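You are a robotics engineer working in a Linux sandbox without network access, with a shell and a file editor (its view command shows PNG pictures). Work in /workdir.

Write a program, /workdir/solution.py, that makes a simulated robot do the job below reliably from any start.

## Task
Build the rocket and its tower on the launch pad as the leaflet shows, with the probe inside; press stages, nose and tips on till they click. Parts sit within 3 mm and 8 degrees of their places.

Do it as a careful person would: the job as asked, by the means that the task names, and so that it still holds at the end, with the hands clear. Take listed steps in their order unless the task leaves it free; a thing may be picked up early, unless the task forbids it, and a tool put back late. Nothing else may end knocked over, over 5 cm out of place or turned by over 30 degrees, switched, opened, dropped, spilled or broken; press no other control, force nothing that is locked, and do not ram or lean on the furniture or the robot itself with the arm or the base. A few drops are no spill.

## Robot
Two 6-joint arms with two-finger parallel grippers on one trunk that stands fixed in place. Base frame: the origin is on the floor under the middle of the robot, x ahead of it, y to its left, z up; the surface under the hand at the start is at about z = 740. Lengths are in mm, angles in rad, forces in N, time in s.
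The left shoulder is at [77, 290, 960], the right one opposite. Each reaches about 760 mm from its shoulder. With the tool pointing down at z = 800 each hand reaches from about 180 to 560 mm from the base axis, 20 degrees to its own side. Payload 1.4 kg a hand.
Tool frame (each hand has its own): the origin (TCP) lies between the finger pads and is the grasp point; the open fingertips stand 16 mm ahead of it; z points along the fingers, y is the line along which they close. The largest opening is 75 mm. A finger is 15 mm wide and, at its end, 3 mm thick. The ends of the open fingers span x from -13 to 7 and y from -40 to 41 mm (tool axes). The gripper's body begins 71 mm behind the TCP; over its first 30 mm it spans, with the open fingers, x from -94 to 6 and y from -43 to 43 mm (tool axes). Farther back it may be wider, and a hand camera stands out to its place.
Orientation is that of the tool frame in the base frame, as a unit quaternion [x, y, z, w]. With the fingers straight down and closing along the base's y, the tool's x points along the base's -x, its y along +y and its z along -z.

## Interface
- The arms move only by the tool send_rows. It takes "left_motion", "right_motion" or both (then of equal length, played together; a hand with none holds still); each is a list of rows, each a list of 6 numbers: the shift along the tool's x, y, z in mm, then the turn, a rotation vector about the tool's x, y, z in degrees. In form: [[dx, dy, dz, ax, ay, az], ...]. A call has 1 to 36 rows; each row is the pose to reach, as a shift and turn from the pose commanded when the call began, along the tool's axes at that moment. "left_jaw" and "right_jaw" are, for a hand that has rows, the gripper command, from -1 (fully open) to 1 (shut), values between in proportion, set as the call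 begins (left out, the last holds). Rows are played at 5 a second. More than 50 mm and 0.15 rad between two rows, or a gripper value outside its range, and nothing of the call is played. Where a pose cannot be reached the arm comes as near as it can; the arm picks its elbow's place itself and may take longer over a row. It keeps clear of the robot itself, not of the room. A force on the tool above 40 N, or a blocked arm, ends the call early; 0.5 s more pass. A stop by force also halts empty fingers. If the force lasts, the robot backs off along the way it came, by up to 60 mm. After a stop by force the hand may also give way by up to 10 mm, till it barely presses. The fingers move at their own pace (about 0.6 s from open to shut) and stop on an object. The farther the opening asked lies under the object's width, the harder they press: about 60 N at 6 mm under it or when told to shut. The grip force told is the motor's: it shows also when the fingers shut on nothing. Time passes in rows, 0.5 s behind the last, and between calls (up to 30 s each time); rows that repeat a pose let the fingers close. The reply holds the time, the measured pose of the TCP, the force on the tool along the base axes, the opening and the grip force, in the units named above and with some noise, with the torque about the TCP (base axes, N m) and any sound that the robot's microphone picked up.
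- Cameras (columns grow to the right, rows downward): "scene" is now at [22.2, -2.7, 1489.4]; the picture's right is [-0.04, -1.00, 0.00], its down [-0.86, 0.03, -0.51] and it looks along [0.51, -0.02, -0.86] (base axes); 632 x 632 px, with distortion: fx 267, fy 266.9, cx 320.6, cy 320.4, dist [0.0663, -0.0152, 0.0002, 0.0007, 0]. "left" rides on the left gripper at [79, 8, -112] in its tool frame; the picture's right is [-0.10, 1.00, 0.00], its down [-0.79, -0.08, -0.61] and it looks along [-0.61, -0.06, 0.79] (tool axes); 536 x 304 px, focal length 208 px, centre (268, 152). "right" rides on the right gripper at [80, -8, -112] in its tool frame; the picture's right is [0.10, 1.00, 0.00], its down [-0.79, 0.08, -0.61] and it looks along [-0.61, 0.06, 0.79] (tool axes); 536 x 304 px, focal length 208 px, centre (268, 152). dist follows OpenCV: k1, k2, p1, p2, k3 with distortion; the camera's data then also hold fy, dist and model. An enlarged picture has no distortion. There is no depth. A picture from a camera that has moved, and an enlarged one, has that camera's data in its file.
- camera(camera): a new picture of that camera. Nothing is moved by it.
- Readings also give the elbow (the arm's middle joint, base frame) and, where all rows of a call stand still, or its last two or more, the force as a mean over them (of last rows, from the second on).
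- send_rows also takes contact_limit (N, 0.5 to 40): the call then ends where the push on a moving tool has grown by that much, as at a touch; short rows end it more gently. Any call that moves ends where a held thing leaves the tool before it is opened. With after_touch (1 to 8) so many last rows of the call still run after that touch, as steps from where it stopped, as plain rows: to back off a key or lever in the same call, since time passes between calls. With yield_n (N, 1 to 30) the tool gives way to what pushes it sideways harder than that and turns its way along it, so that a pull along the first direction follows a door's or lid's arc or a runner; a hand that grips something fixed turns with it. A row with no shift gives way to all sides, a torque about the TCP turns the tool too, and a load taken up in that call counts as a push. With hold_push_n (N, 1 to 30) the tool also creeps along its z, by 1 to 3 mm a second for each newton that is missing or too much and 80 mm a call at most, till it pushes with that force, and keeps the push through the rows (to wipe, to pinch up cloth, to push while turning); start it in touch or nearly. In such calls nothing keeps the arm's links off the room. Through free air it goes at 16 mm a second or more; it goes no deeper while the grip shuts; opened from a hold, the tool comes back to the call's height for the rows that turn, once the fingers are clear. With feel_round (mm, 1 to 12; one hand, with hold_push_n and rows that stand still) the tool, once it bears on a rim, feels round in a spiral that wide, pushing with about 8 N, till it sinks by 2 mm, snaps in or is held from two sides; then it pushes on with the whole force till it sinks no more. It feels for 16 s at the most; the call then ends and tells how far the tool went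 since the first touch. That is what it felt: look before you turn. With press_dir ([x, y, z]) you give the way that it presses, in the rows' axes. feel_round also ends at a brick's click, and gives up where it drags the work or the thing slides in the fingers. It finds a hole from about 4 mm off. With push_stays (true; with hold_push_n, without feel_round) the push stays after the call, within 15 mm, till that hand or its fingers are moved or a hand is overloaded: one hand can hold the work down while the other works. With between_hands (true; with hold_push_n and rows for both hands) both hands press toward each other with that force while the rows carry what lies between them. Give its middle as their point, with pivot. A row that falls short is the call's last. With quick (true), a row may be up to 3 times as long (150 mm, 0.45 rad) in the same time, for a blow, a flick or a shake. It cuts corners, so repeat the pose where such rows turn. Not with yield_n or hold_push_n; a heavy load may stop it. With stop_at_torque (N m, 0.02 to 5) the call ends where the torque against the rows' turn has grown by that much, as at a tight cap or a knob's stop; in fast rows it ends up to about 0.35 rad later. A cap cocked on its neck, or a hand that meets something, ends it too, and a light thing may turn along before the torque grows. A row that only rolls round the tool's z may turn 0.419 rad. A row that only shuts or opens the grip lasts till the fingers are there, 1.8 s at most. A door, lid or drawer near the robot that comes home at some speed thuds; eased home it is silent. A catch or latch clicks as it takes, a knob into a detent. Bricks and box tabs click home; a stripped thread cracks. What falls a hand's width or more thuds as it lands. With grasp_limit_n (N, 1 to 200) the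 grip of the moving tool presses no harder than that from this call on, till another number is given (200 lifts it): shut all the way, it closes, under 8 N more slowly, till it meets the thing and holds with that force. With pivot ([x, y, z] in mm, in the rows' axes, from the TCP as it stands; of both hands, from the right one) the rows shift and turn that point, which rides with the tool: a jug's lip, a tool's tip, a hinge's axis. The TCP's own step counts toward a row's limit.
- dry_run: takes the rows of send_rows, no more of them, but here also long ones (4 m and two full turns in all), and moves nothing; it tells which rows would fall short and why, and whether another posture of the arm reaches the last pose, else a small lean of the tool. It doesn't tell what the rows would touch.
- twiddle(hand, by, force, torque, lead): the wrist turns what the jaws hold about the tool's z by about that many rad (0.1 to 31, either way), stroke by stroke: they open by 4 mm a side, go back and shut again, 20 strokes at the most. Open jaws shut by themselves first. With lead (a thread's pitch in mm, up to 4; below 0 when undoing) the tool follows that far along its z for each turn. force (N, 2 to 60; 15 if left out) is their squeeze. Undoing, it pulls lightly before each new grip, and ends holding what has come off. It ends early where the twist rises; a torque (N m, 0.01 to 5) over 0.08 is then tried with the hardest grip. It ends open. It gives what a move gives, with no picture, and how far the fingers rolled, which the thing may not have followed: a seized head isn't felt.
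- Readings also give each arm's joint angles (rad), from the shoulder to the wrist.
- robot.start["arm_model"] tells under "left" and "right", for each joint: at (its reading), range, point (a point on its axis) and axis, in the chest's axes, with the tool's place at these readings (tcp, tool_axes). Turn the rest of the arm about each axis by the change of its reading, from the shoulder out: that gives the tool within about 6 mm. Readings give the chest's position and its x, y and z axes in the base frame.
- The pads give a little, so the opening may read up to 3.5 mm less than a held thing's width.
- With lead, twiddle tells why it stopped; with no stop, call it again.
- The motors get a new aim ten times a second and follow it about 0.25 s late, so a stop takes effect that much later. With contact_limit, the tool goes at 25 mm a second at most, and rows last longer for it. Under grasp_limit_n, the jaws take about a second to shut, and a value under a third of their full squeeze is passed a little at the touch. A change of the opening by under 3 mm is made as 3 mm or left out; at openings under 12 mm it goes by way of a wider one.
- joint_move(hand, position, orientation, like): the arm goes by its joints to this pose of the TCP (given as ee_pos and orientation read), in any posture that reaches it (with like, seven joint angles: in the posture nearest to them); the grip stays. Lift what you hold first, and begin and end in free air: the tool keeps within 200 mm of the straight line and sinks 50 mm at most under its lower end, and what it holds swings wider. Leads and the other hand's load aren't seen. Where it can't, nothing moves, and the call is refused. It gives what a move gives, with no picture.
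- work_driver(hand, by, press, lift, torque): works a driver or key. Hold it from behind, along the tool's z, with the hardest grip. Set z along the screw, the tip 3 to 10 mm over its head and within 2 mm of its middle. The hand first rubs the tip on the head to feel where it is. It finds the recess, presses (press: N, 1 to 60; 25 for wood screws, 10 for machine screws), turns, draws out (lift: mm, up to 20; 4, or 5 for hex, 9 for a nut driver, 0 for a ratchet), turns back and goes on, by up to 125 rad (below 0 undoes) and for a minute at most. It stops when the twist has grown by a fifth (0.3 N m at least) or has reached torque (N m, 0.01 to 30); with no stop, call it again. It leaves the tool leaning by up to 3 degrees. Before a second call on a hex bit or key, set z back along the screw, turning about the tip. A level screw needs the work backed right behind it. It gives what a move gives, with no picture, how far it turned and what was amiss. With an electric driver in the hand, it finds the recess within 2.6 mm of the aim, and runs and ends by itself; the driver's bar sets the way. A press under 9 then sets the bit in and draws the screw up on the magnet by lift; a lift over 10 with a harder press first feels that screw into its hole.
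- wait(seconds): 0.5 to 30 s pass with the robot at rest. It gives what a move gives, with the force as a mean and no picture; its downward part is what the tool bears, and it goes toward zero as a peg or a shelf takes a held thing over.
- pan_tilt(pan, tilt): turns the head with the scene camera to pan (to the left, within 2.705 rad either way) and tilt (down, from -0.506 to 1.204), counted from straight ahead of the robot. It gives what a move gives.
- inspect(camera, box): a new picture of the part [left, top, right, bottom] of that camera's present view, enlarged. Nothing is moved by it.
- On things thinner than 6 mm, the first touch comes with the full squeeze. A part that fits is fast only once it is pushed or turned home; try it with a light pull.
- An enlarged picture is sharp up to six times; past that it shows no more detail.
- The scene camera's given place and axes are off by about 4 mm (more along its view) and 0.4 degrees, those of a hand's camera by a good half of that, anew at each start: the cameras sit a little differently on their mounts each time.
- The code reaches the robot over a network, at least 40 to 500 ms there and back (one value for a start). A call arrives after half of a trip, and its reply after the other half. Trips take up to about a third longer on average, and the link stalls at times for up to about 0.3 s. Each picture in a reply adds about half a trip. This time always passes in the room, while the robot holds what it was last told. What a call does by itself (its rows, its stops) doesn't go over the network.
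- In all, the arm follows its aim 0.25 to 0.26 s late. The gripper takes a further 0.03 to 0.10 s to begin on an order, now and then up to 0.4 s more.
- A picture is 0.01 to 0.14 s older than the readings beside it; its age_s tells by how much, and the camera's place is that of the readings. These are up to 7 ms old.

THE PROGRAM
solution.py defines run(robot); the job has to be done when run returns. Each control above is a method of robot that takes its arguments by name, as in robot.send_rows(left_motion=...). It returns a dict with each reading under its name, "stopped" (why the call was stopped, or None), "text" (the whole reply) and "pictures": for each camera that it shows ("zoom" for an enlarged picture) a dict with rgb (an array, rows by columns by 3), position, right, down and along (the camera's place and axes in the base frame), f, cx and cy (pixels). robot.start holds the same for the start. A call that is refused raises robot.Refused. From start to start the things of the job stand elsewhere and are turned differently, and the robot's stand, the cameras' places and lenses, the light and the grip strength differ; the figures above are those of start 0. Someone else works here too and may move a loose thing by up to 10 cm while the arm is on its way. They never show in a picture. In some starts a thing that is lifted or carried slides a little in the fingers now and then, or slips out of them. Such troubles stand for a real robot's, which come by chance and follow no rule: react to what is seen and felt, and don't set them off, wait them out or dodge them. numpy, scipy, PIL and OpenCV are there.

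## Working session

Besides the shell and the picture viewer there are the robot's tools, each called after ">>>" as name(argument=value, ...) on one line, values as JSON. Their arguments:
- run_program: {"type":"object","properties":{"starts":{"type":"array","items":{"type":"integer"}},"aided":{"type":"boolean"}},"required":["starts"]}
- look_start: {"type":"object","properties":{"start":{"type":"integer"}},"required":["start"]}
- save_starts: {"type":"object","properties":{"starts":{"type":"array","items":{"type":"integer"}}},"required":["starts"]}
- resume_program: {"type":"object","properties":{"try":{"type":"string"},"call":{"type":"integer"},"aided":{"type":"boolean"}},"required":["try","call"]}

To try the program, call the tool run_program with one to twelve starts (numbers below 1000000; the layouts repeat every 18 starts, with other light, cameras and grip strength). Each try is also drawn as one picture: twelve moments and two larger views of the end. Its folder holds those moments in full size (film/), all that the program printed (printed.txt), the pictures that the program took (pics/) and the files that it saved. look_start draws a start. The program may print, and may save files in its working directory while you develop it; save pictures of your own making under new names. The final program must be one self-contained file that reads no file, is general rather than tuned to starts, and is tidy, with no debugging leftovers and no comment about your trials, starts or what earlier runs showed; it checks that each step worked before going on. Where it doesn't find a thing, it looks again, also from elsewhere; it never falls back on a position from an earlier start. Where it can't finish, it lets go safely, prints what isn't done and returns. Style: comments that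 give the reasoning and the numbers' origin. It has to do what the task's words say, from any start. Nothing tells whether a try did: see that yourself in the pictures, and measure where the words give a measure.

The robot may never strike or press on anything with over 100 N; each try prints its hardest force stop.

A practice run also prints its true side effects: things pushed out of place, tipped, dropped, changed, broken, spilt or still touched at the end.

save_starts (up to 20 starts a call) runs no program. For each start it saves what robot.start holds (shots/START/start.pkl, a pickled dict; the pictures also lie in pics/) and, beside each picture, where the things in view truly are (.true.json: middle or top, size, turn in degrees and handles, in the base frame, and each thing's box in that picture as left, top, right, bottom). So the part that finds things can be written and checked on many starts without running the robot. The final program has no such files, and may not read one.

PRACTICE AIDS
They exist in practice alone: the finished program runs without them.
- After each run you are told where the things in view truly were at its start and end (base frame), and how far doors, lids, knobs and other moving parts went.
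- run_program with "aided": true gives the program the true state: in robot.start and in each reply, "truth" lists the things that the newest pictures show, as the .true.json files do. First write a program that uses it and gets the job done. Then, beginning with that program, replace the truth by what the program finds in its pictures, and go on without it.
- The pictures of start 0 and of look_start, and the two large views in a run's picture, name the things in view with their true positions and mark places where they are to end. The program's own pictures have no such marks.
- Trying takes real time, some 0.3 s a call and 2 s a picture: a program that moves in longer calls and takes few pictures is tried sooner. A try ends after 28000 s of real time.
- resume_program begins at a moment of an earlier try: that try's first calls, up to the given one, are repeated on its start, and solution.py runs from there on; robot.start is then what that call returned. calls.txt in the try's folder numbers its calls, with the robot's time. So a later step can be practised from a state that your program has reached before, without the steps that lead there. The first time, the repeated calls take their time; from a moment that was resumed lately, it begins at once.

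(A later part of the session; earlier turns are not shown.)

```bash
cd /workdir && cat src/p5_belief.py src/p6_arm.py
```

```text
# ---------------------------------------------------------------------------
# What is known: one Kalman filter holds the errors of the arms, of the cameras and of all poses,
# so that each picture improves both the things in it and the arm that carries the camera.
# ---------------------------------------------------------------------------

def spread(turn, move):
    """Standard deviations of a twist, from degrees and mm (one number, or one an axis)."""
    return np.r_[np.broadcast_to(turn, 3) * DEG, np.broadcast_to(move, 3)]


class Belief:
    SIZE = 300      # six numbers for each frame and 24 for each arm, with room to spare

    def __init__(self):
        self.P = np.zeros((self.SIZE, self.SIZE))
        self.members, self.used = [], 0

    def enrol(self, member, count):
        self.members.append(member)
        self.used += count
        return slice(self.used - count, self.used)

    def reset(self, slot, covariance):
        self.P[slot], self.P[:, slot] = 0, 0
        self.P[slot, slot] = covariance

    def update(self, A, information, pull):
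        """Takes in a measurement of A x, given in information form about the present values."""
        PA = self.P @ A.T
        damping = np.linalg.inv(np.eye(len(A)) + information @ A @ PA)
        step = PA @ damping @ pull
        self.P -= PA @ damping @ information @ PA.T
        self.P = (self.P + self.P.T) / 2
        for member in self.members:
            member.correct(step[member.slot])


class Frame:
    """An estimated pose T in a parent frame (None: the base). Its error is a twist in itself."""

    def __init__(self, belief, parent, T, sigma):
        self.belief, self.slot = belief, belief.enrol(self, 6)
        self.put(parent, T, sigma)

    def put(self, parent, T, sigma, axes=np.eye(4)):
        """Starts afresh; `sigma` holds along `axes`, a pose in this frame."""
        self.parent, self.T = parent, T
        self.belief.reset(self.slot, 0)
        self.loosen(sigma, axes)

    def loosen(self, sigma, axes=np.eye(4)):
        B = adjoint(axes) * sigma
        self.belief.P[self.slot, self.slot] += B @ B.T

    def correct(self, step):
        self.T = self.T @ small_pose(step)

    def world(self):
        return self.parent.world() @ self.T if self.parent else self.T

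    def jacobian(self):
        """This frame's twist in the base frame for each error in the filter."""
        J = self.parent.jacobian() if self.parent else np.zeros((6, Belief.SIZE))
        J[:, self.slot] += adjoint(self.world())
        return J


class Body(Frame):
    """A thing on the table, in the rack, in a hand or on the rocket."""

    def __init__(self, belief, kind, parent, T, sigma):
        self.kind = kind
        self.built = False      # has it been put in its place?
        self.doubts = 0         # pictures in a row that should have shown it and did not
        super().__init__(belief, parent, T, sigma)


class Fit:
    """Moves some things as one, by a twist in the frame `pivot`, till their edges lie on those in
    a picture. `prior` is the twist's covariance. `share` is the part of the edges that is met."""

    FEWEST = 12     # edge points under which a picture tells nothing

    def __init__(self, picture, camera, things, moving, pivot, prior, rng):
        self.picture, self.camera, self.things, self.moving, self.pivot = picture, camera, things, moving, pivot
        self.twist, self.information = np.zeros(6), np.zeros((6, 6))
        self.share = self.count = 0
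        values, vectors = np.linalg.eigh(prior)
        self.root = vectors * np.sqrt(np.maximum(values, 1e-14))    # twist = root @ (unit normal numbers)
        self.normal_twist = np.zeros(6)
        edges = self.edges(3.0)
        if edges is not None and self.blur(edges) > 1.5:
            self.search(rng)
            edges = self.edges(3.0)
        if edges is not None:
            self.refine(edges)

    def poses(self):
        M = self.pivot @ small_pose(self.twist) @ inverse(self.pivot)
        return [M @ T if i in self.moving else T for i, (_, T) in enumerate(self.things)]

    def edges(self, spacing):
        things = [(shape, T) for (shape, _), T in zip(self.things, self.poses())]
        edges = Edges(self.picture, self.camera, things, self.moving, spacing)
        return edges if len(edges.pixel) >= self.FEWEST * 3 / spacing else None

    def slopes(self, edges):
        return edges.jacobian() @ adjoint(inverse(self.camera) @ self.pivot) @ self.root

    def blur(self, edges):
        """How far (px) the edges may be off."""
        return np.sqrt((self.slopes(edges) ** 2).sum(1).mean())

    def search(self, rng):
        """Draws poses from the prior, then ever closer round the best ones."""
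        edges = self.edges(5.0)
        if edges is None:
            return
        edges.keep(rng.permutation(len(edges.pixel))[:160])
        local = apply(inverse(self.pivot) @ self.camera, edges.seen)
        to_camera = inverse(self.camera) @ self.pivot
        blur, scale, best = self.blur(edges), 1.3, np.zeros((1, 6))
        while True:
            draws = np.vstack([best, best[rng.integers(len(best), size=900)] + scale * rng.standard_normal((900, 6))])
            twists = draws @ self.root.T
            moved = local @ Rotation.from_rotvec(twists[:, :3]).as_matrix().transpose(0, 2, 1) + twists[:, None, 3:]
            pixels = self.picture.pixels(apply(to_camera, moved)).transpose(1, 0, 2)
            score = edges.score(pixels, max(1.0, 0.3 * scale * blur)) - 0.004 * (draws ** 2).sum(1)
            best = draws[np.argsort(-score)[:12]]
            if scale * blur < 2.5:
                break
            scale *= 0.5
        self.normal_twist = best[0]
        self.twist = self.root @ self.normal_twist

    def refine(self, edges):
        for reach in (4, 3, 2, 2):
            edges.place(self.camera, self.poses())
            offset, strength = edges.match(reach)
            noise = max(0.45, reach / 4)
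            # Neighbouring points share their errors: four of them count as one.
            weight = strength * (strength > 0.1) / (1 + (offset / noise) ** 2) ** 2 / noise ** 2 / 4
            J = edges.jacobian() @ adjoint(inverse(self.camera) @ self.pivot)
            self.information = J.T @ (J * weight[:, None])
            self.pull = J.T @ (weight * offset) + self.information @ self.twist
            self.normal_twist = np.linalg.solve(np.eye(6) + self.root.T @ self.information @ self.root,
                                                self.root.T @ self.pull)
            self.twist = self.root @ self.normal_twist
        clear = np.minimum(np.linalg.norm(edges.contrast, axis=1), 50)
        self.share = np.average((strength > 0.2) & (np.abs(offset) < 1.3), weights=clear)
        self.count = len(offset)
        self.surprise = np.linalg.norm(self.normal_twist)

    def measurement(self, floor):
        """Information and pull, allowing for an error of `floor` in the shape itself."""
        damping = np.linalg.inv(np.eye(6) + self.information * floor ** 2)
        return damping @ self.information, damping @ self.pull


# ---------------------------------------------------------------------------
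# An arm: where its tool truly is, and how to bring it somewhere against the joints' friction
# ---------------------------------------------------------------------------

STIFFNESS = np.array([80, 80, 80, 20, 10, 10.0])            # N m/rad: torque told over the joint's lag
FRICTION = np.array([0.55, 0.5, 1.0, 0.75, 0.72, 0.68]) * DEG   # lead that keeps an unloaded joint moving
FRICTION_PER_LOAD = np.array([0, 0.09, 0, 0.4, 0, 0]) * DEG     # more of it for each N m
STEP_SCATTER = np.array([0.12, 0.25, 0.3, 0.18, 0.1, 0.11]) * DEG   # a joint sticks and slips by this much
GIVE = np.array([0, 0.04, 0.03, 0.45, 0.5, 0]) * DEG        # the link behind a motor sags so much a N m
PLAY = np.array([0.16, 0.04, 0.01, 0.02, 0.06, 0.06]) * DEG     # and trails it by so much when driven
DRIFT = np.array([0.1, 0.06, 0.06, 0.12, 0.1, 0.1]) * DEG   # what these leave unexplained
JOINT_SETS = np.array(list(itertools.product((0.0, 1.0), repeat=6)))


class Arm:
    """In the filter it has four errors a joint: zero, give, play and a drift that fades with travel."""

    def __init__(self, robot, belief, name):
        self.robot, self.belief, self.name = robot, belief, name
        self.side = 1 if name == 'left' else -1
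        self.base = shift(60, 300 * self.side, 960)
        self.shoulder = Frame(belief, None, self.base, spread((0.3, 0.7, 0.1), 3.5))
        self.errors = np.array([np.zeros(6), GIVE, PLAY, np.zeros(6)])
        self.slot = belief.enrol(self, 24)
        belief.reset(self.slot, np.diag(np.r_[np.array([1.2, 1.2, 1.2, 2.5, 2.5, 2.5]) * DEG, 0.6 * GIVE,
                                              0.5 * PLAY, DRIFT] ** 2))
        self.extra_lead = np.zeros((2, 6))      # learnt for each way of turning
        self.q = self.aim = None
        self.held = None
        self.take_readings(robot.start)
        self.view = Picture(robot.start['pictures'][name])
        self.mount = inverse(self.base @ forward(self.q)) @ self.view.given
        self.mount_samples = 1
        self.camera = Frame(belief, self, self.mount, spread(0.3, 2.0))
        self.park = np.array([1.2 * self.side, -0.15, 0.1, -0.15, 0, 0])

    # -- where it is --

    def correct(self, step):
        self.errors += step.reshape(4, 6)

    def error_terms(self, q, lead):
        return np.array([np.ones(6), gravity_torques(q), -np.clip(lead / (0.25 * DEG), -1, 1), np.ones(6)])

    def true_joints(self):
        return self.q + (self.errors * self.error_terms(self.q, self.aim - self.q)).sum(0)

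    def world(self):
        return self.shoulder.world() @ forward(self.true_joints())

    def world_screws(self):
        return adjoint(self.shoulder.world()) @ screws(self.true_joints())

    def jacobian(self):
        J = self.shoulder.jacobian()
        J[:, self.slot] = np.tile(self.world_screws(), 4) * self.error_terms(self.q, self.aim - self.q).ravel()
        return J

    def joints_for(self, T):
        """The readings at which the tool truly has the poses T; NaN where it cannot."""
        q = backward(inverse(self.shoulder.world()) @ T)
        if q.ndim == 1 and np.isfinite(q).all():
            return q - (self.errors * self.error_terms(q, 0 * q)).sum(0)
        return q - self.errors[0]

    def calibration(self, q):
        """The true tool in the frame of the tool as it is read at the joints q."""
        return (inverse(self.base @ forward(q)) @ self.shoulder.world()
                @ forward(q + (self.errors * self.error_terms(q, 0 * q)).sum(0)))

    def set_joints(self, q, read_pose):
        """The pose that is read is finer than the joints' three decimals, and refines them."""
        T = self.base @ forward(q)
        J = adjoint(inverse(T) @ self.base) @ screws(q) / spread(0.05, 0.1)[:, None]
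        miss = twist_of(inverse(T) @ read_pose) / spread(0.05, 0.1)
        q = q + np.linalg.solve(J.T @ J + np.eye(6) / (0.05 * DEG) ** 2, J.T @ miss)
        if self.q is None:
            self.aim = q
        else:
            # The first joint crosses its play within half a degree; the rest changes with the posture.
            moved = np.abs(q - self.q)
            keep = np.exp(-moved.max() / (25 * DEG) - moved / (np.array([1, 6, 6, 3, 3, 3]) * DEG))
            drift = slice(self.slot.stop - 6, self.slot.stop)
            self.errors[3] *= keep
            self.belief.P[drift] *= keep[:, None]
            self.belief.P[:, drift] *= keep
            self.belief.P[drift, drift] += np.diag((1 - keep ** 2) * DRIFT ** 2)
        self.q = q

    def take_readings(self, reply):
        a = reply[self.name + '_joint angles']
        q = np.array([-self.side * a[0], a[1], a[3] - np.pi / 2, a[4] - np.pi / 2,
                      self.side * (a[5] - np.pi / 2), self.side * a[6]])
        self.set_joints(q, pose(Rotation.from_quat(reply[self.name + '_orientation']).as_matrix(),
                                reply[self.name + '_ee_pos']))
        self.opening = reply[self.name + '_gripper_width']

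    def picture(self, box=None):
        """A picture from the hand. Its pose is the freshest reading of the arm."""
        if box is None:
            picture = Picture(self.robot.camera(camera=self.name)['pictures'][self.name])
        else:
            picture = Picture(self.robot.inspect(camera=self.name, box=box)['pictures']['zoom'])
        self.mount_samples += 1
        seen = inverse(self.base @ forward(self.q) @ self.mount) @ picture.given
        self.mount = self.mount @ small_pose(twist_of(seen) / self.mount_samples)
        self.set_joints(self.q, picture.given @ inverse(self.mount))
        return picture

    def own_shapes(self):
        """What the hand's camera sees of the hand."""
        tool = self.world()
        return [(shape, tool @ shift(0, side * self.opening / 2, 0))
                for shape, side in zip(FINGER_SHAPES, (1, -1))] + [(PALM_SHAPE, tool)]

    # -- moving it --

    def send(self, aims, **options):
        """Plays joint aims as rows, with more rows put in where a step is too long for one."""
        path, last = [], self.aim
        for aim in np.clip(aims, Q_MIN - [0, 0, 0.06, 0, 0, 0], Q_MAX):
            step = twist_of(inverse(forward(last)) @ forward(aim))
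            n = int(max(np.linalg.norm(step[:3]) / 0.135, np.linalg.norm(step[3:]) / 45)) + 1
            path += [last + (aim - last) * (k + 1) / n for k in range(n)]
            last = aim
        text = ''
        for k in range(0, len(path), 36):
            rows = [twist_of(T) for T in inverse(forward(self.aim)) @ forward(path[k:k + 36])]
            reply = self.robot.send_rows(**{self.name + '_motion': [[*map(float, r[3:]), *map(float, r[:3] / DEG)]
                                                                    for r in rows]}, **options)
            self.aim = path[k:k + 36][-1]
            self.take_readings(reply)
            self.reply = reply
            text += reply['text']
            if reply['stopped']:
                self.resync()
                break
        return text

    def resync(self):
        """After a stop the robot's commanded pose is not known: joint_move sets it anew."""
        T = self.base @ forward(self.q)
        self.aim = self.q
        self.take_readings(self.robot.joint_move(hand=self.name, position=T[:3, 3].tolist(),
                                                 orientation=Rotation.from_matrix(T[:3, :3]).as_quat().tolist()))

    def lead(self, q, way):
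        """How far the aim has to run ahead of joints that turn this way (+1, -1 or 0)."""
        return way * (FRICTION + FRICTION_PER_LOAD * np.abs(gravity_torques(q))
                      + np.where(way > 0, *self.extra_lead))

    def follow(self, waypoints, step=40.0, **options):
        """Goes through joint waypoints at up to `step` mm a row, slowing down at both ends."""
        points = np.vstack([self.q, waypoints])
        dense = np.vstack([np.linspace(a, b, 12, endpoint=False) for a, b in itertools.pairwise(points)] + [points[-1]])
        tools = forward(dense)
        strides = np.maximum(np.linalg.norm(np.diff(tools[:, :3, 3], axis=0), axis=1) / step,
                             np.linalg.norm(np.diff(tools[:, :3, :3], axis=0), axis=(1, 2)) / (0.0045 * step))
        along = np.r_[0, np.cumsum(strides + 1e-9)]
        n = int(along[-1] + min(2.5 * along[-1], 2.6)) + 1
        pace = np.minimum(np.minimum(np.arange(n) + 1.0, n - np.arange(n) - 0.4), 2.5)
        path = np.array([np.interp(np.cumsum(pace) / pace.sum() * along[-1], along, joint) for joint in dense.T]).T
        aims, way, reached = [], np.zeros(6), self.q
        for q, ahead in zip(path, np.vstack([path[1:], path[-1:]])):
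            starts = np.abs(ahead - reached) > 0.06 * DEG
            way = np.where(starts, np.sign(ahead - reached), way)
            reached = np.where(starts, q, reached)
            aims.append(q + self.lead(q, way))
        start, goal = self.q, points[-1]
        # At rest the joints are left unloaded, but for the first one: it stays on one side of its play.
        rest = np.zeros(6)
        rest[0] = 0.25 * DEG * (way[0] or np.sign(self.aim[0] - self.q[0]))
        self.send(aims + [aims[-1], goal + rest], **options)
        if not self.reply['stopped']:
            short = np.clip((goal - self.q) * way, -0.4 * DEG, 0.4 * DEG) * (np.abs(goal - start) > 0.06 * DEG)
            self.extra_lead += 0.35 * short * [way > 0, way < 0]
            self.extra_lead = np.clip(self.extra_lead, -0.5 * FRICTION, FRICTION)

    def line_to(self, T, step=15.0):
        """Moves the tool straight to a pose."""
        start = self.world()
        twist = twist_of(inverse(start) @ T)
        n = int(np.linalg.norm(twist[3:]) / 20) + 1
        path = np.array([self.joints_for(start @ small_pose(twist * (k + 1) / n)) for k in range(n)])
        path = path[np.isfinite(path).all(1)]
        if len(path):
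            self.follow(path, step)

    def miss(self, T, point):
        """The turn and the shift of a point of the tool (base axes) that would bring it to T,
        and what each joint does toward them."""
        now = self.world()
        place = apply(now, point)
        turn = Rotation.from_matrix(T[:3, :3] @ now[:3, :3].T).as_rotvec()
        return np.r_[turn, apply(T, point) - place], adjoint(shift(*-place)) @ self.world_screws()

    def nudge(self, miss, J, weigh):
        """One small correction; True if none is needed. `weigh` takes a miss to multiples of what
        is allowed. Each joint that moves adds its scatter, so the best set of joints is sought."""
        miss, J = weigh @ miss, weigh @ J
        if miss @ miss < 1:
            return True
        lever = (J * J).sum(0)
        sets = J * JOINT_SETS[:, None]
        steps = np.linalg.solve(sets.transpose(0, 2, 1) @ sets + np.diag(1e-4 * lever + 0.05 / DEG ** 2),
                                (miss @ sets)[..., None])[..., 0]
        cost = ((miss - steps @ J.T) ** 2).sum(1) + 0.5 * JOINT_SETS @ (lever * STEP_SCATTER ** 2)
        step = steps[1 + cost[1:].argmin()]
        self.follow([self.q + np.where(step == 0, 0, np.sign(step) * np.maximum(np.abs(step), 0.1 * DEG))], 15.0)
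        return False

    def grip(self, opening):
        """Sets the opening (mm; 0 squeezes) and waits for the fingers."""
        self.send([self.aim], **{self.name + '_jaw': float(np.clip(1 - 2 * opening / FULL_OPENING, -1, 1))})

    def push(self, force, point, q=None):
        """The aims at which the joints' springs put a pure force (N, base axes) on a point of the tool."""
        J = adjoint(shift(*-apply(self.world(), point))) @ self.world_screws()
        return (self.q if q is None else q) + J[3:].T @ force / 1000 / STIFFNESS
```

```bash
cd /workdir && cat src/p7_plan.py src/p8_find.py
```

```text
# ---------------------------------------------------------------------------
# Planning: which hand, which grip, and where to put a part down if one grip cannot do it all.
# Everything stands on the table, so a hand that is clear at a pose is clear straight above it too.
# ---------------------------------------------------------------------------

FINGER_GAP = 5.0        # mm of air on each side of a part that the open fingers need at the least
MOVE_COST = 6.0         # an extra put-down counts as much as a tight and stretched grip
# Safety margins (mm) grow from the fingertips, whose place is known best, toward the arm.
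HAND_MARGINS = np.r_[np.tile(0.8 + 0.04 * (16 - FINGER_BALLS[:, 2]), 2), np.full(len(HAND_BALLS), 5.0)]
BALL_GROUPS = [HAND_MARGINS < 1.4, (HAND_MARGINS >= 1.4) & (HAND_MARGINS < 5), HAND_MARGINS >= 5]


def clearances(centres, radii, room):
    """Air (n, m) round balls (n, m, 3): over the table and from the columns near them."""
    air = centres[..., 2] - TABLE_Z
    if len(centres):
        low, high = centres.min((0, 1)), centres.max((0, 1))
        reach = room[:, 3:6].sum(1)[:, None] + radii.max() + 30
        near = room[((room[:, :2] > low[:2] - reach) & (room[:, :2] < high[:2] + reach)).all(1)
                    & (room[:, 6] > (centres[..., 2] - radii).min() - 30)]
        for k in range(0, len(centres), 64):
            air[k:k + 64] = np.minimum(air[k:k + 64], distances(centres[k:k + 64], near))
    return air - radii


def posture_cost(q):
    """Rises toward the joints' ends, where a correction or a push has no room."""
    room = np.minimum(q - Q_MIN, Q_MAX - q) - [0.05, 0.05, 0.03, 0.08, 0.06, 0.08]
    cost = (np.exp(-np.maximum(room, 0) / [0.1, 0.1, 0.22, 0.12, 0.15, 0.1]) * [2, 2, 4, 3, 3, 2]).sum(-1)
    return np.where((room > 0).all(-1), cost + 0.4 * q[..., 4] ** 2, np.inf)


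def hand_cost(tools, openings, room):
    centres, radii = hand_balls(tools, openings)
    air = clearances(centres, radii + HAND_MARGINS, room)
    least = np.array([air[:, group].min(1) for group in BALL_GROUPS])
    return np.where((least > 0).all(0), (2.5 * np.exp(-np.maximum(least, 0) / [[2], [3], [8]])).sum(0), np.inf)


class Router:
    """Weighs the ways of handling one part. `grips` are tool poses in its frame; if a hand holds it,
    that hold is the last of them."""

    def __init__(self, arms, kind, held=None):
        self.arms, self.kind, self.grips, self.widths = arms, kind, kind.grips, kind.widths
        if held is not None:
            self.grips, self.widths = np.r_[self.grips, [inverse(held.T)]], np.r_[self.widths, held.parent.width]

    def costs(self, T, room, rise):
        """For the part at T: the cost (arm, grip) of holding it there and up to `rise` mm higher,
        and which of its like turns gives that cost."""
        tools = T @ self.kind.alike[:, None] @ self.grips
        lean = np.arctan2(-tools[..., 2, 0], -tools[..., 2, 2])
        level = np.abs(tools[..., 2, 1])
        # The hand's camera sees a part and what is under it best at a lean of about 25 degrees.
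        base = ((lean - 25 * DEG) / (35 * DEG)) ** 2 + 8 * level
        possible = (level < 0.7) & (lean > -55 * DEG) & (lean < 101 * DEG)
        openings = np.broadcast_to(self.widths, base.shape)[possible] + 2 * FINGER_GAP
        tools = tools[possible]
        costs = np.full((len(self.arms),) + base.shape, np.inf)
        for cost, arm in zip(costs, self.arms):
            q = arm.joints_for(tools)
            with np.errstate(invalid='ignore'):
                c = base[possible] + np.maximum(posture_cost(q),
                                                0.7 * posture_cost(arm.joints_for(shift(0, 0, rise) @ tools)))
            ok = np.isfinite(c)
            if ok.any():
                c[ok] += hand_cost(tools[ok], openings[ok], room)
                ok = np.isfinite(c)
                c[ok] += np.where(clearances(*link_balls(arm.base, q[ok]), room).min(1) > 12, 0, np.inf)
            cost[possible] = c
        return costs.min(1), costs.argmin(1)

    def station(self, T, room, shorts=(0.0,)):
        rise = 0.5 * self.kind.height + 35
        found = [self.costs(shift(0, 0, short) @ T, room, rise - short) for short in shorts]
        costs = np.array([cost + short / 8 for (cost, _), short in zip(found, shorts)])
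        best = costs.argmin(0)
        return Station(T, costs.min(0), np.choose(best, [turn for _, turn in found]), np.array(shorts)[best])

    def seat(self, T, room):
        return self.station(T, room, (0, 6, 12, 18) if self.kind is FIN else (0,))

    def hand(self, arm):
        cost = np.full((len(self.arms), len(self.grips)), np.inf)
        cost[self.arms.index(arm), -1] = 0
        return Station(None, cost, None, None)

    def between(self, spots, room, lying):
        """Stations at the freest of the spots, at all turns; with the part lying too, if it does so now."""
        air = np.minimum(distances(spots, room), 120)
        merit = air - 0.2 * np.abs(spots[:, 0] - 430) - 0.1 * np.abs(spots[:, 1])
        merit[air < self.kind.shape.radius * 0.5 + 25] = -np.inf
        stations = []
        for _ in range(8):
            if np.isfinite(merit.max()):
                spot = spots[merit.argmax()]
                merit[np.linalg.norm(spots - spot, axis=1) < 100] = -np.inf
                for rest in [np.eye(4)] + lying:
                    stations += [self.station(on_table(*spot[:2], yaw * DEG) @ rest, room)
                                 for yaw in range(0, 360 // len(self.kind.alike) if rest[2, 2] > 0.99 else 360, 15)]
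        return [station for station in stations if np.isfinite(station.cost.min())]


# A pose at which a part may be taken or left. For each arm and grip it has a cost, the like turn of the
# part that this needs, and how far short of the pose it is let go where the fingers cannot follow (a fin).
Station = collections.namedtuple('Station', 'T cost turn short')


def best_move(start, end):
    cost = start.cost + end.cost
    return cost.min(), np.unravel_index(cost.argmin(), cost.shape)


def best_detour(start, end, stations):
    """The cost of the cheapest way by one or two of the stations, and the first of them."""
    if not stations:
        return np.inf, None
    costs = np.array([s.cost.ravel() for s in stations])
    onward = (costs + end.cost.ravel()).min(1)
    onward = np.minimum(onward, [((costs + c).min(1) + onward).min() + MOVE_COST for c in costs])
    total = (costs + start.cost.ravel()).min(1) + MOVE_COST + onward
    return total.min(), stations[total.argmin()]


def travel_path(arm, goal, room, load):
    """Joint waypoints from where the arm is to the joints `goal`: straight if that is clear,
    else by way of poses higher up and nearer to the shoulder. `load` are balls in the tool frame."""
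    def retreats(q):
        T = arm.base @ forward(q)
        inward = unit(arm.base[:2, 3] - T[:2, 3])
        found = [q]
        for up, back in ((35, 0), (70, 10), (110, 0), (110, 50), (170, 30), (170, 110), (240, 90), (240, 190)):
            higher = backward(inverse(arm.base) @ shift(*inward * back, up) @ T)
            if np.isfinite(higher).all():
                found.append(np.clip(higher, Q_MIN, Q_MAX))
        return found

    def cost(a, b):
        n = int(np.abs(b - a) @ [500, 500, 400, 250, 180, 130] / 30) + 2
        q = np.linspace(a, b, n)
        tools = arm.base @ forward(q) @ arm.calibration(a)
        air = [clearances(*hand_balls(tools, arm.opening), room).min(1),
               clearances(*link_balls(arm.base, q), room).min(1)]
        if len(load):
            air.append(clearances(load[:, :3] @ tools[:, :3, :3].transpose(0, 2, 1) + tools[:, None, :3, 3],
                                  load[:, 3], room).min(1))
        air = np.min(air, 0)
        # The tool trails its rows by centimetres when it is fast: 30 mm of air are wanted on the way.
        return 30 * np.abs(b - a) @ [1, 1, 1, 0.4, 0.3, 0.2] + (np.maximum(30 - air, 0) ** 2 / 30 + 200 * (air < 3)).sum()

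    ups, downs = retreats(arm.q), retreats(goal)
    leave, arrive = [cost(arm.q, q) for q in ups], [cost(q, goal) for q in downs]
    best = np.inf, None
    for bound, i, j in sorted((leave[i] + arrive[j] + 30 * np.abs(a - b) @ [1, 1, 1, 0.4, 0.3, 0.2], i, j)
                              for i, a in enumerate(ups) for j, b in enumerate(downs)):
        if bound < best[0]:
            total = leave[i] + arrive[j] + cost(ups[i], downs[j])
            if total < best[0]:
                best = total, [ups[i], downs[j], goal]
    return best[1]


# ---------------------------------------------------------------------------
# Finding things: enlarged pictures from the head are joined into one plan of the table
# ---------------------------------------------------------------------------

# All that the arms can reach (mm), and behind it what stands up from there; a pixel is 1 mm.
PLAN_X, PLAN_Y = (160, 870), (-700, 700)
ON_TABLE = spread((0.02, 0.02, 4), (3, 3, 0.1))


def table_plan(tiles, camera):
    """From pictures taken at the pose `camera`, the one that it would take if it looked straight down."""
    eye = camera[:3, 3]
    size = int(np.ptp(PLAN_Y)), int(np.ptp(PLAN_X))
    plan = Picture(dict(rgb=np.zeros((size[1], size[0], 3)), f=eye[2] - TABLE_Z, position=eye,
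                        cx=PLAN_Y[1] - eye[1], cy=PLAN_X[1] - eye[0],
                        right=(0, -1, 0), down=(-1, 0, 0), along=(0, 0, -1)))
    plan.turn = inverse(camera) @ plan.given
    total = 1e-6
    for tile in tiles:
        H = plan.lens() @ plan.turn[:3, :3].T @ np.linalg.inv(tile.lens())
        inset = np.minimum.outer(*(np.minimum(np.arange(n), np.arange(n)[::-1]) for n in tile.size[::-1]))
        weight = cv2.warpPerspective(inset.astype(np.float32) ** 2, H, size)[..., None]
        plan.rgb += weight * cv2.warpPerspective(cv2.GaussianBlur(tile.rgb, (0, 0), 0.6), H, size)
        total += weight
    plan.rgb /= total
    # The table's wood fills most of the plan, and so tells the colour of the light.
    warm = plan.rgb[..., 0] > 1.3 * plan.rgb[..., 2] + 20
    plan.rgb *= TOPS[WOOD] / np.median(plan.rgb[warm], axis=0)
    return plan


def likeness(rgb, colour):
    """How well each pixel passes for a colour in some light, from 0 to 1."""
    dark = 0.7 * WALLS[colour]
    span = 1.25 * TOPS[colour] - dark
    expected = dark + np.clip((rgb - dark) @ span / (span @ span), 0, 1)[..., None] * span
    off = np.linalg.norm(rgb - expected, axis=-1) / (0.1 * np.linalg.norm(expected, axis=-1) + 8)
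    return 1 / (1 + off ** 4)


def liking(T):
    """From above, a lying cone can look like a standing one; most parts stand."""
    return 1.0 if T[2, 2] > 0.99 else 0.75


class Survey:
    """A plan in which things are sought by their colours, proved by their edges, and struck out."""

    def __init__(self, plan, rng):
        self.plan, self.camera, self.rng = plan, plan.given, rng
        self.eye = self.camera[:3, 3]
        rgb = cv2.GaussianBlur(plan.rgb, (0, 0), 0.8)
        # Of the parts, only the yellow lattice of the tower has no one colour.
        self.like = np.array([likeness(rgb, colour or YELLOW) for colour in range(len(TOPS))])
        self.unexplained = np.ones(rgb.shape[:2], np.float32)
        self.things = []
        self.notes = []  # dev
        wood = cv2.morphologyEx((self.like[WOOD] > 0.5).astype(np.uint8), cv2.MORPH_OPEN, np.ones((9, 9)))
        outline = max(cv2.findContours(wood, cv2.RETR_EXTERNAL, cv2.CHAIN_APPROX_SIMPLE)[0], key=cv2.contourArea)
        self.table = cv2.fillConvexPoly(np.zeros_like(wood), cv2.convexHull(outline), 1)
        # Where parts may stand: among the wood, with the notches closed that they make in its outline.
        wood = cv2.morphologyEx(cv2.fillPoly(np.zeros_like(wood), [outline], 1), cv2.MORPH_CLOSE, np.ones((75, 75)))
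        self.ground = cv2.dilate(wood, np.ones((21, 21)))

    def pixels(self, points):
        return self.plan.pixels(apply(inverse(self.camera), points))

    def points(self, pixels, z=TABLE_Z):
        rays = self.plan.rays(np.reshape(pixels, (-1, 2))) @ self.camera[:3, :3].T
        return self.eye + rays * (z - self.eye[2]) / rays[:, 2:]

    def draw(self, shape, T, step=None):
        """Pixels on a thing and just round it (as wood), their heights, colours and area each."""
        corners = self.pixels(apply(T, shape.corners))
        step = step or np.sqrt(np.prod(np.ptp(corners, axis=0))) / 15
        grid = np.meshgrid(*(np.arange(a - 2 * step, b + 2 * step, step)
                             for a, b in zip(corners.min(0).round(), corners.max(0))))
        pixels = np.stack(grid, -1).reshape(-1, 2)
        rays = self.plan.rays(pixels) @ self.camera[:3, :3].T
        depth, which, colour, _ = cast([(shape, T)], self.eye, rays)
        near = cv2.dilate((which == 0).reshape(grid[0].shape).astype(np.uint8), np.ones((3, 3))).ravel() > 0
        return pixels[near], (self.eye[2] + depth * rays[:, 2])[near], colour[near], step ** 2

    def strike_out(self, shape, T):
        self.things.append((shape, T))
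        pixels, _, colour, _ = self.draw(shape, T, 1)
        keep = self.plan.inside(pixels) & (colour != WOOD)
        u, v = pixels[keep].astype(int).T
        explained = np.zeros_like(self.unexplained)
        explained[v, u] = np.minimum(2 * self.like[colour[keep], v, u], 1)
        self.unexplained *= 1 - cv2.dilate(explained, np.ones((4, 4)))

    def worth(self, shape, T, shifts):
        """For each shift of a thing: the area (mm2) that it explains, less twice what gainsays it."""
        pixels, z, colour, area = self.draw(shape, T)
        scale = self.plan.f / (self.eye[2] - z)
        moved = pixels + (shifts @ self.camera[:2, :2])[:, None] * scale[:, None]
        u, v = np.moveaxis(np.clip(moved + 0.5, 0, self.plan.size - 1).astype(int), -1, 0)
        like, wood = self.like[colour, v, u], self.like[WOOD, v, u]
        gain = np.where(colour == WOOD, like - 0.8, np.where(colour == UNKNOWN, like, like - (1 - like) * (0.5 + wood)))
        return (gain * self.unexplained[v, u]).sum(1) * area, (colour != WOOD).sum() * area

    def guesses(self, kind):
        """(worth for its area, pose) for each way that a kind may rest in each cell that has its colour."""
        found = []
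        for rest in kind.rests:
            period = 360 // len(kind.alike) if rest[2, 2] > 0.99 else 360
            rest = shift(*-apply(rest, kind.shape.centre)[:2], 0) @ rest
            colours = self.draw(kind.shape, on_table(450, 0) @ rest)[2]
            main = np.bincount(colours[colours != WOOD]).argmax()
            coloured = (self.like[main] > np.maximum(self.like[WOOD], 0.5)) * self.unexplained
            v, u = np.nonzero(cv2.blur(coloured, (15, 15))[::4, ::4] > 0.18)
            places = self.points(4 * np.c_[u, v], apply(rest, kind.shape.centre)[2] + TABLE_Z)[:, :2]
            u, v = np.clip(self.pixels(np.c_[places, np.full(len(places), TABLE_Z)]), 0, self.plan.size - 1).astype(int).T
            places = places[self.ground[v, u] > 0]
            cells = (places // 70) @ [100, 1]
            for cell in np.unique(cells):
                middle = places[cells == cell].mean(0)
                shifts = places[cells == cell] - middle
                for yaw in np.arange(0, period, 15) * DEG:
                    worth, area = self.worth(kind.shape, on_table(*middle, yaw) @ rest, shifts)
                    if worth.max() > 0.05 * area:
                        found.append((worth.max() / area * liking(rest), on_table(*middle + shifts[worth.argmax()], yaw) @ rest))
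        return found

    def prove(self, kind, T, sigma=ON_TABLE):
        """Fits a guess to the edges. Gives its pose and its merit: its worth, scaled down by the edges not met."""
        pivot = shift(*apply(T, kind.shape.centre))
        fit = Fit(self.plan, self.camera, [(kind.shape, T)] + self.things, [0], pivot, np.diag(sigma ** 2), self.rng)
        T = fit.poses()[0]
        worth, area = self.worth(kind.shape, T, np.zeros((1, 2)))
        self.last = worth[0] / area, fit.share  # dev
        return worth[0] * fit.share ** 2 * liking(T) * (fit.share > 0.35 and worth[0] > 0.15 * area), T

    def candidates(self, kind, count):
        """(merit, pose) at the likeliest few places, for the best of the guesses at each."""
        guesses = sorted(self.guesses(kind), key=lambda guess: -guess[0])
        found = []
        while guesses and len(found) < count + 4:
            centres = np.array([apply(T, kind.shape.centre) for _, T in guesses])
            here = np.linalg.norm(centres - centres[0], axis=1) < 25
            tries = [T for (worth, T), near in zip(guesses, here) if near and worth > 0.7 * guesses[0][0]]
            tries = [T for T in tries if T[2, 2] > 0.99][:5] + [T for T in tries if T[2, 2] <= 0.99][:3]
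            found.append(max((self.prove(kind, T) for T in tries), key=lambda option: option[0]))
            guesses = [guess for guess, near in zip(guesses, here) if not near]
        return found

    def find(self, wanted):
        """Finds things of the kinds in the list `wanted`. Gives a list of (kind, pose)."""
        wanted, found = list(wanted), []
        for kinds in ({PAD}, set(wanted), set(wanted)):
            options = [(merit, kind, T) for kind in dict.fromkeys(wanted) if kind in kinds
                       for merit, T in self.candidates(kind, wanted.count(kind)) if merit > 0]
            while options:
                options.sort(key=lambda option: option[0])
                merit, kind, T = options.pop()
                # What was struck out meanwhile may have taken its colours, or hidden its edges.
                fresh, T = self.prove(kind, T, 0.3 * ON_TABLE) if kind in wanted else (0, T)
                if fresh > 0.7 * merit:
                    self.notes.append(self.last)  # dev
                    self.strike_out(kind.shape, T)
                    wanted.remove(kind)
                    found.append((kind, T))
                elif fresh > 0:
                    options.append((fresh, kind, T))
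        return found

    def clutter(self):
        """Columns for whatever else is on the table, from the near edges of its outline. They rise in steps
        at 15 degrees from upright: the leaflet leans back by about 25, and parts may stand close before it."""
        foreign = (self.like[WOOD] < 0.3).astype(np.uint8) & cv2.erode(self.table, np.ones((15, 15)))
        for shape, T in self.things:
            outline = cv2.convexHull(self.pixels(apply(T, shape.corners)).round().astype(np.int32))
            cv2.polylines(cv2.fillConvexPoly(foreign, outline, 0), [outline], True, 0, 9)
        foreign[PLAN_X[1] - 260:] = 0       # the robot's own frame shows there
        foreign = cv2.morphologyEx(foreign, cv2.MORPH_OPEN, np.ones((11, 11)))
        columns = []
        for outline in cv2.findContours(foreign, cv2.RETR_EXTERNAL, cv2.CHAIN_APPROX_SIMPLE)[0]:
            corners = self.points(cv2.approxPolyDP(cv2.convexHull(outline), 2, True))[:, :2]
            size = np.ptp(corners, axis=0).max()
            for a, b in zip(corners, np.roll(corners, 1, 0)):
                middle, inward = (a + b) / 2, unit(b - a)[::-1] * [1, -1]
                inward *= np.sign(inward @ (corners.mean(0) - middle))
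                if inward @ unit(middle - self.eye[:2]) > 0.2:
                    columns += [(*middle + (back + 10) * inward, np.arctan2(*(b - a)[::-1]), np.linalg.norm(b - a) / 2,
                                 10, 0, TABLE_Z + top)
                                for back, top in ((0, 45), (12, 110), (30, 200), (55, 350)) if top < 2.5 * size]
        return np.array(columns).reshape(-1, 7)

    def spots(self):
        """A grid of places well inside the table, where a part may be put down."""
        inner = cv2.erode(self.table, np.ones((81, 81)), borderValue=0)
        v, u = np.nonzero(inner[::20, ::20])
        return self.points(20 * np.c_[u, v])
```

```bash
cd /workdir && cat src/p9_job.py hooks.py body.py t28.py t27.py truth.py
```

```text
# ---------------------------------------------------------------------------
# The job
# ---------------------------------------------------------------------------

IN_HAND = spread((0.7, 1.5, 0.7), 1.0)          # along the tool's axes
IN_SEAT = spread((0.5, 0.5, 1.0), (0.25, 0.25, 0.4))
SHAPE_ERROR = spread(0.15, 0.1)


class Job:
    def __init__(self, robot):
        self.robot, self.belief, self.rng = robot, Belief(), np.random.default_rng(0)
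        self.arms = [Arm(robot, self.belief, name) for name in ('left', 'right')]
        self.scene = Frame(self.belief, None, Picture(robot.start['pictures']['scene']).given, spread(0.4, 4.0))
        self.bodies = []
        self.clutter = np.zeros((0, 7))

    def add(self, kind, T, sigma, parent=None):
        self.bodies.append(Body(self.belief, kind, parent, T, sigma))
        return self.bodies[-1]

    def room(self, without=None):
        return np.vstack([b.kind.room(b.world()) for b in self.bodies if b is not without] + [self.clutter])

    # -- looking --

    def things(self, arm):
        return [(b.kind.shape, b.world()) for b in self.bodies] + (arm.own_shapes() if arm else [])

    def fit(self, picture, camera, arm, moving, frame):
        pivot = frame.world()
        A = adjoint(inverse(pivot)) @ (frame.jacobian() - camera.jacobian())
        return A, Fit(picture, camera.world(), self.things(arm), moving, pivot, A @ self.belief.P @ A.T, self.rng)

    def observe(self, picture, camera, arm=None):
        """Measures each body that shows. Gives those that were met where they were expected."""
        seen = []
        for i, body in sorted(enumerate(self.bodies), key=lambda item: item[1].parent is arm):
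            A, fit = self.fit(picture, camera, arm, [i], body)
            if fit.share > 0.45 and fit.surprise < 5:
                self.belief.update(A, *fit.measurement(SHAPE_ERROR))
                body.doubts = 0
                seen.append(body)
            elif fit.count > 30 and fit.share < 0.3:
                body.doubts += 1
            body.last = (fit.count, fit.share, fit.surprise if fit.count else 0)  # dev
        DEV.observed(self, picture, camera, arm)  # dev
        return seen

    def look(self, arm, points=None):
        """Takes a picture from the hand, enlarged on some points, and measures all in it."""
        box = None
        if points is not None:
            view = arm.view
            pixels = np.clip(view.pixels(apply(inverse(arm.camera.world()), points)), 0, view.size)
            middle = (pixels.min(0) + pixels.max(0)) / 2
            half = view.size * np.clip(((np.ptp(pixels, axis=0) + 24) / view.size).max(), 0.25, 1) / 2
            middle = np.clip(middle, half, view.size - half)
            box = [int(round(v)) for v in (*(middle - half), *(middle + half))]
        return self.observe(arm.picture(box), arm.camera, arm)

    def calibrate(self, arm):
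        """The hand's camera is degrees off at first: all bodies together show by how much."""
        pad = self.bodies[0].world()[:3, 3]
        for heading, lean, turn in ((0, 25, 0), (35, 15, 0), (-35, 30, 0)):
            toward = np.arctan2(*(pad - arm.base[:3, 3])[1::-1]) + heading * DEG
            T = shift(*pad[:2], TABLE_Z + 215) @ rot(2, toward) @ shift(-110, 0, 0) @ rot(1, -lean * DEG) @ TOOL_DOWN
            q = arm.joints_for(T)
            if not np.isfinite(q).all():
                continue
            self.travel(arm, np.clip(q, Q_MIN, Q_MAX))
            picture = arm.picture()
            camera = arm.camera.world()
            A = -adjoint(inverse(camera)) @ arm.camera.jacobian()
            fit = Fit(picture, camera, self.things(arm), range(len(self.bodies)), camera, A @ self.belief.P @ A.T, self.rng)
            DEV.log('calibrate', arm.name, fit.count, fit.share, fit.twist / spread(1, 1))  # dev
            if fit.share > 0.25:
                self.belief.update(A, *fit.measurement(spread(0.3, 2.0)))
                self.observe(picture, arm.camera, arm)

    # -- moving --

    def travel(self, arm, q, **options):
        for other in self.arms:
            if other is not arm and np.abs(other.q - other.park).max() > 0.1:
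                other.follow(travel_path(other, other.park, self.room(other.held), self.load(other)))
        arm.follow(travel_path(arm, q, self.room(arm.held), self.load(arm)), **options)

    def load(self, arm):
        """Balls in the tool frame that cover what the hand holds."""
        if arm.held is None:
            return np.zeros((0, 4))
        corners = arm.held.kind.shape.corners
        corners = corners[::len(corners) // 60 + 1]
        return np.c_[apply(arm.held.T, corners), np.full(len(corners), 2.0)]

    def outline(self, body):
        return apply(body.world(), body.kind.shape.corners)

    def pick(self, arm, body, G, width):
        """Takes a body with the tool at G in the body's frame."""
        kind = body.kind
        room = self.room(body)
        gap = next((gap for gap in (13, 10, 7.5) if width + 2 * gap <= FULL_OPENING
                    and hand_cost((body.world() @ G)[None], width + 2 * gap + 3, room)[0] < np.inf), FINGER_GAP)
        over = self.outline(body)[:, 2].max() - apply(body.world() @ G, PINCH)[2] + 10
        self.travel(arm, arm.joints_for(shift(0, 0, over + 15) @ body.world() @ G),
                    **{arm.name + '_jaw': 1 - 2 * (width + 2 * gap) / FULL_OPENING})
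        body.loosen(spread(0, (1, 1, 0)))
        if body not in self.look(arm, self.outline(body)):
            return False
        arm.line_to(shift(0, 0, 1) @ body.world() @ G)
        self.look(arm, self.outline(body))
        axes = (body.world() @ G)[:3, :3].T
        weigh = np.zeros((7, 6))
        weigh[:3, :3], weigh[3:6, 3:], weigh[6, 5] = axes / (np.array([[2], [3], [2]]) * DEG), axes / [[3], [1.5], [3]], 1 / 1.5
        for k in range(6):
            miss = arm.miss(body.world() @ G, PINCH)
            DEV.log('  pick miss', miss[0] / spread(1, 1))  # dev
            if arm.nudge(*miss, weigh):
                break
        arm.grip(0)
        DEV.log('  gripped', arm.opening, arm.reply[arm.name + '_finger_force'])  # dev
        # The pads centre the part and square it up; its place and turn in their plane stay as they were.
        off = twist_of(shift(*-PINCH) @ inverse(arm.world()) @ body.world() @ G @ shift(*PINCH)) * [0, 1, 0, 1, 0, 1]
        body.put(arm, shift(*PINCH) @ small_pose(off) @ shift(*-PINCH) @ inverse(G), IN_HAND, G @ shift(*PINCH))
        arm.held, arm.grasp = body, G
        arm.line_to(shift(0, 0, 25) @ arm.world())
        before = body.T
        seen = self.look(arm, self.outline(body))
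        DEV.log('  lifted', body in seen, twist_of(inverse(G) @ inverse(before) @ body.T @ G) / spread(1, 1), arm.opening)  # dev
        return body in seen

    def insert(self, arm, body, host, place, short):
        kind = body.kind
        foot = np.array([3.0 if kind is FIN else 0, 0, 0])

        def tool_at(height):
            return host.world() @ shift(0, 0, height) @ place @ inverse(body.T)

        def level():
            off = inverse(host.world() @ place) @ body.world()
            DEV.log('    level', apply(off, foot) - foot, twist_of(off)[:3] / DEG, 'F', arm.reply[arm.name + '_contact_force'], DEV.sounds(arm))  # dev
            return apply(off, foot)[2]

        def look():
            around = apply(host.world() @ place, kind.shape.corners - [0, 0, 25])
            return self.look(arm, np.vstack([self.outline(body), around[around[:, 2] > TABLE_Z]]))

        self.travel(arm, arm.joints_for(tool_at(kind.depth + 22)))
        body.loosen(0.3 * IN_HAND, arm.grasp @ shift(*PINCH))
        self.look(arm)
        look()
        arm.line_to(tool_at(kind.depth + 6), 8.0)
        look()
        fresh = True
        for k in range(14):
            point = apply(body.T, foot)
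            miss, J = arm.miss(tool_at(kind.depth), point)
            drop = J[:, 1] / -J[5, 1]        # what the shoulder alone does for each mm down
            sideways = np.eye(6) + np.outer(drop, np.eye(6)[5])
            weigh = sideways / spread((0.9, 0.9, 30 if kind.round else 1.0), (0.5, 0.5, 1))[:, None]
            weigh[5, 5] = 1 / 2.5
            DEV.log('  hover', (sideways @ miss / spread(1, 1))[:5], -miss[5], fresh)  # dev
            if arm.nudge(miss - 4 * drop, J, weigh):
                if fresh:
                    break
                look()
                fresh = True
            else:
                fresh = False
        gap = -miss[5]
        arm.follow([arm.q + np.eye(6)[1] * (gap + 4) / -J[5, 1]], 4.0)
        look()
        level()
        down = -host.world()[:3, 2]
        for force in DEV.forces(kind):
            h = level()
            q = arm.joints_for(tool_at(max(h - 6, short)))
            q = arm.q + q - arm.joints_for(tool_at(h))
            goal = arm.push(force * down, apply(body.T, foot), q)
            arm.send(list(np.linspace(arm.aim, goal, 4)[1:]) + [goal])
            DEV.log('   force', force)  # dev
            body.loosen(0.3 * IN_HAND, arm.grasp @ shift(*PINCH))
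            look()
        h = level()
        arm.send(list(np.linspace(arm.aim, arm.q, 4)[1:]))
        arm.send([arm.q])
        body.put(host, shift(0, 0, h) @ place, IN_SEAT * [2, 2, 2, 2, 2, 5])
        body.built, arm.held = True, None
        arm.grip(arm.opening + 2 * FINGER_GAP + 2)
        arm.line_to(shift(0, 0, self.outline(body)[:, 2].max() - apply(arm.world(), PINCH)[2] + 25) @ arm.world())
        look()
        level()


import pickle,time,os
from PIL import Image
class Dev:
    n=0;t0=time.time();f=None;save=True
    def log(s,*a):
        if s.f is None: s.f=open('log.txt','w');np.set_printoptions(precision=2,suppress=True,linewidth=190)
        print(*[round(x,2) if isinstance(x,(float,np.floating)) else x for x in a],file=s.f,flush=True)
    def sounds(s,arm): return [l for l in arm.reply['text'].split('\n') if not l.startswith(('left','right','chest','head','clock','truth'))]
    def forces(s,kind): return [4,4,4,6,10]+([15,20,28] if kind.clicks else [])+([6]*4 if kind is FIN else [])
    def observed(s,job,pic,camera,arm):
        s.n+=1
        s.log('      pic',s.n,' '.join('%s:%d/%.2f/%.1f'%(b.kind.name[:5],*b.last) for b in job.bodies if b.last[0]))
        if not s.save: return
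        th=job.things(arm);E=Edges(pic,camera.world(),th,range(len(th)))
        im=pic.rgb.astype('u1').copy()
        if len(E.pixel):
            off,st=E.match(2.5)
            for p,o,t in zip(E.pixel,off,st): cv2.circle(im,tuple(np.round(p*4).astype(int)),2,(0,255,0) if t>.2 and abs(o)<1.3 else (255,0,255),-1,cv2.LINE_AA,2)
        cv2.putText(im,str(s.n),(4,16),0,.5,(0,255,255))
        os.makedirs('ov',exist_ok=True);Image.fromarray(im).save('ov/%03d.jpg'%s.n,quality=88)
DEV=Dev()
def run(robot):
    job=Job(robot)
    for arm in job.arms: arm.follow([arm.park])
    view=Picture(robot.start['pictures']['scene'])
    c=view.pixels(apply(inverse(view.given),[(x,y,TABLE_Z) for x in (160,870) for y in (-700,700)]))
    low,high=np.clip(c.min(0),0,632),np.clip(c.max(0),0,632)
    side=0.5*view.f
    out=[]
    n=int((high[0]-low[0]-side)/(0.9*side))+2
    for top in (low[1],high[1]-side):
        for left in np.linspace(low[0],high[0]-side,n):
            r=robot.inspect(camera='scene',box=[int(v) for v in (left,top,left+side,top+side)])
            out.append((r['pictures']['zoom'],r.get('truth')))
    pickle.dump((out,{k:v for k,v in robot.start.items() if k!='pictures'}),open('tiles.pkl','wb'))
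from lib import *
K={k.name:k for k in (PAD,RACK,TOWER,TAIL,LOWER_TANK,NOSE,UPPER_TANK,COLLAR,TOWER_ARM,PROBE,BOOSTER,TIP)}
for i in map(int,sys.argv[1:]):
    F,C,spots=pickle.load(open(f'tiles/found{i}.pkl','rb'));st=pickle.load(open(f'shots/{i}/start.pkl','rb'))
    rb=type('R',(),dict(start=st));B=Belief();arms=[Arm(rb,B,n) for n in ('left','right')]
    bodies=[[K[n],T,False] for n,T in F];bodies+=[[FIN,dict(F)['rack']@T,False] for T in RACK_SLOTS];pad=dict(F)['pad']
    first=[(k,T) for k,T,_ in bodies];P=[];out=[];t=time.time()
    for k,h,place in STEPS:
        goal=(pad if h is None else P[h])@place;P.append(goal);R=Router(arms,k);opts=[]
        for j,b in enumerate(bodies):
            if b[0] is k and not b[2]:
                room=np.vstack([x[0].room(x[1]) for x in bodies if x is not b]+[C])
                s,e=R.station(b[1],room),R.seat(goal,room);opts.append((best_move(s,e),j,s,e,room))
        if not opts: continue
        (c,(a,g)),j,s,e,room=min(opts,key=lambda o:o[0][0]);b=bodies[j];txt='%s %.0f'%(k.name[:4]+k.name[-1],c)
        if np.isfinite(c):
            tool=b[1]@k.alike[s.turn[a,g]]@k.grips[g];txt+='%s%.0f'%('LR'[a],np.degrees(np.arctan2(-tool[2,0],-tool[2,2])))+(' s%d'%e.short[a,g] if k is FIN else '')
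        if c>MOVE_COST+6:
            sts=R.between(spots,room,[r for r in k.rests[1:] if abs(r[2,2]-b[1][2,2])<.05]);c2,_=best_detour(s,e,sts)
            s0=R.station(b[1],np.vstack([kk.room(T) for jj,(kk,T) in enumerate(first) if jj!=j]+[C]))
            txt+=' [via %.0f, early %.0f; s%.0f e%.0f]'%(c2,best_detour(s0,e,sts)[0],s.cost.min(),e.cost.min())
        if os.environ.get('DBG')==k.name and not np.isfinite(min(s.cost.min(),99)+e.cost.min() if s.cost.min()<99 else np.inf):
            T=b[1] if s.cost.min()>99 else shift(0,0,18*(k is FIN))@goal;tools=(T@k.alike[:,None]@k.grips).reshape(-1,4,4);W=np.tile(k.widths,len(k.alike))
            for arm in arms:
                q=arm.joints_for(tools)
                with np.errstate(invalid='ignore'): pc=posture_cost(q);pr=posture_cost(arm.joints_for(shift(0,0,.5*k.height+35)@tools))
                ok=np.flatnonzero(np.isfinite(q).all(1)&(q>Q_MIN-.1).all(1)&(q<Q_MAX+.1).all(1))
                if not len(ok): continue
                ce,ra=hand_balls(tools[ok],W[ok]+10);air=clearances(ce,ra+HAND_MARGINS,room);la=clearances(*link_balls(arm.base,q[ok]),room)
                for m in np.argsort(-np.minimum(air.min(1),la.min(1)-12))[:4]:
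                    n=ok[m];print(arm.name,'lean',round(np.degrees(np.arctan2(-tools[n,2,0],-tools[n,2,2]))),q[n],'pc %.1f %.1f'%(pc[n],pr[n]),'air',np.array([air[m,g].min() for g in BALL_GROUPS]),air[m].argmin(),'link',la[m].min().round(),la[m].argmin())
        if c>9 or i==0: out.append(txt)
        b[1],b[2]=goal,True
    print(i,'%.0fs'%(time.time()-t),'; '.join(out),flush=True)
# layouts for offline planning: finder where it worked, truth for the rest
from lib import *
from truth import truth
from PIL import Image
N={'side booster':BOOSTER,'upper tank':UPPER_TANK,'lower tank':LOWER_TANK,'tapered collar':COLLAR,'space probe':PROBE,'rocket fin':FIN,'rocket tail':TAIL,'tower arm':TOWER_ARM,'launch tower':TOWER,'nose cone':NOSE}
R=Assembly([(RACK.shape,np.eye(4))]+[(FIN.shape,T) for T in RACK_SLOTS]);R.name='rack'
ALL=[PAD,R,TOWER,TAIL,LOWER_TANK,NOSE,UPPER_TANK,COLLAR,TOWER_ARM,PROBE]+4*[BOOSTER,TIP]
for i in map(int,sys.argv[1:]):
    out,st=pickle.load(open(f'tiles/{i}.pkl','rb'));t=time.time();tiles=[Picture(t) for t,_ in out]
    S=Survey(table_plan(tiles,tiles[0].given),np.random.default_rng(0));F=S.find(ALL);C=S.clutter()
    print(i,len(F),len(C),len(S.spots()),round(time.time()-t),flush=True)
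    pickle.dump(([(k.name,T) for k,T in F],C,S.spots()),open(f'tiles/found{i}.pkl','wb'))
    im=S.plan.rgb.clip(0,255).astype('u1')
    for x,y,a,hx,hy,r,top in C: cv2.polylines(im,[S.pixels(apply(on_table(x,y,a),[(hx,hy,0),(hx,-hy,0),(-hx,-hy,0),(-hx,hy,0)])).astype('i4')],True,(0,255,255),2)
    for p in S.pixels(S.spots()): cv2.circle(im,tuple(p.astype(int).tolist()),2,(0,255,0),-1)
    Image.fromarray(im).save(f'tmp/c{i}.png')
import json,pickle
def truth(i):
    out,st=pickle.load(open(f'/workdir/tiles/{i}.pkl','rb'))
    th={}
    for t in [st['truth']]+[t for _,t in out]:
        for x in (t['things'] if isinstance(t,dict) else t): th[(x['name'],*x['centre'])]=x
    return list(th.values())
```

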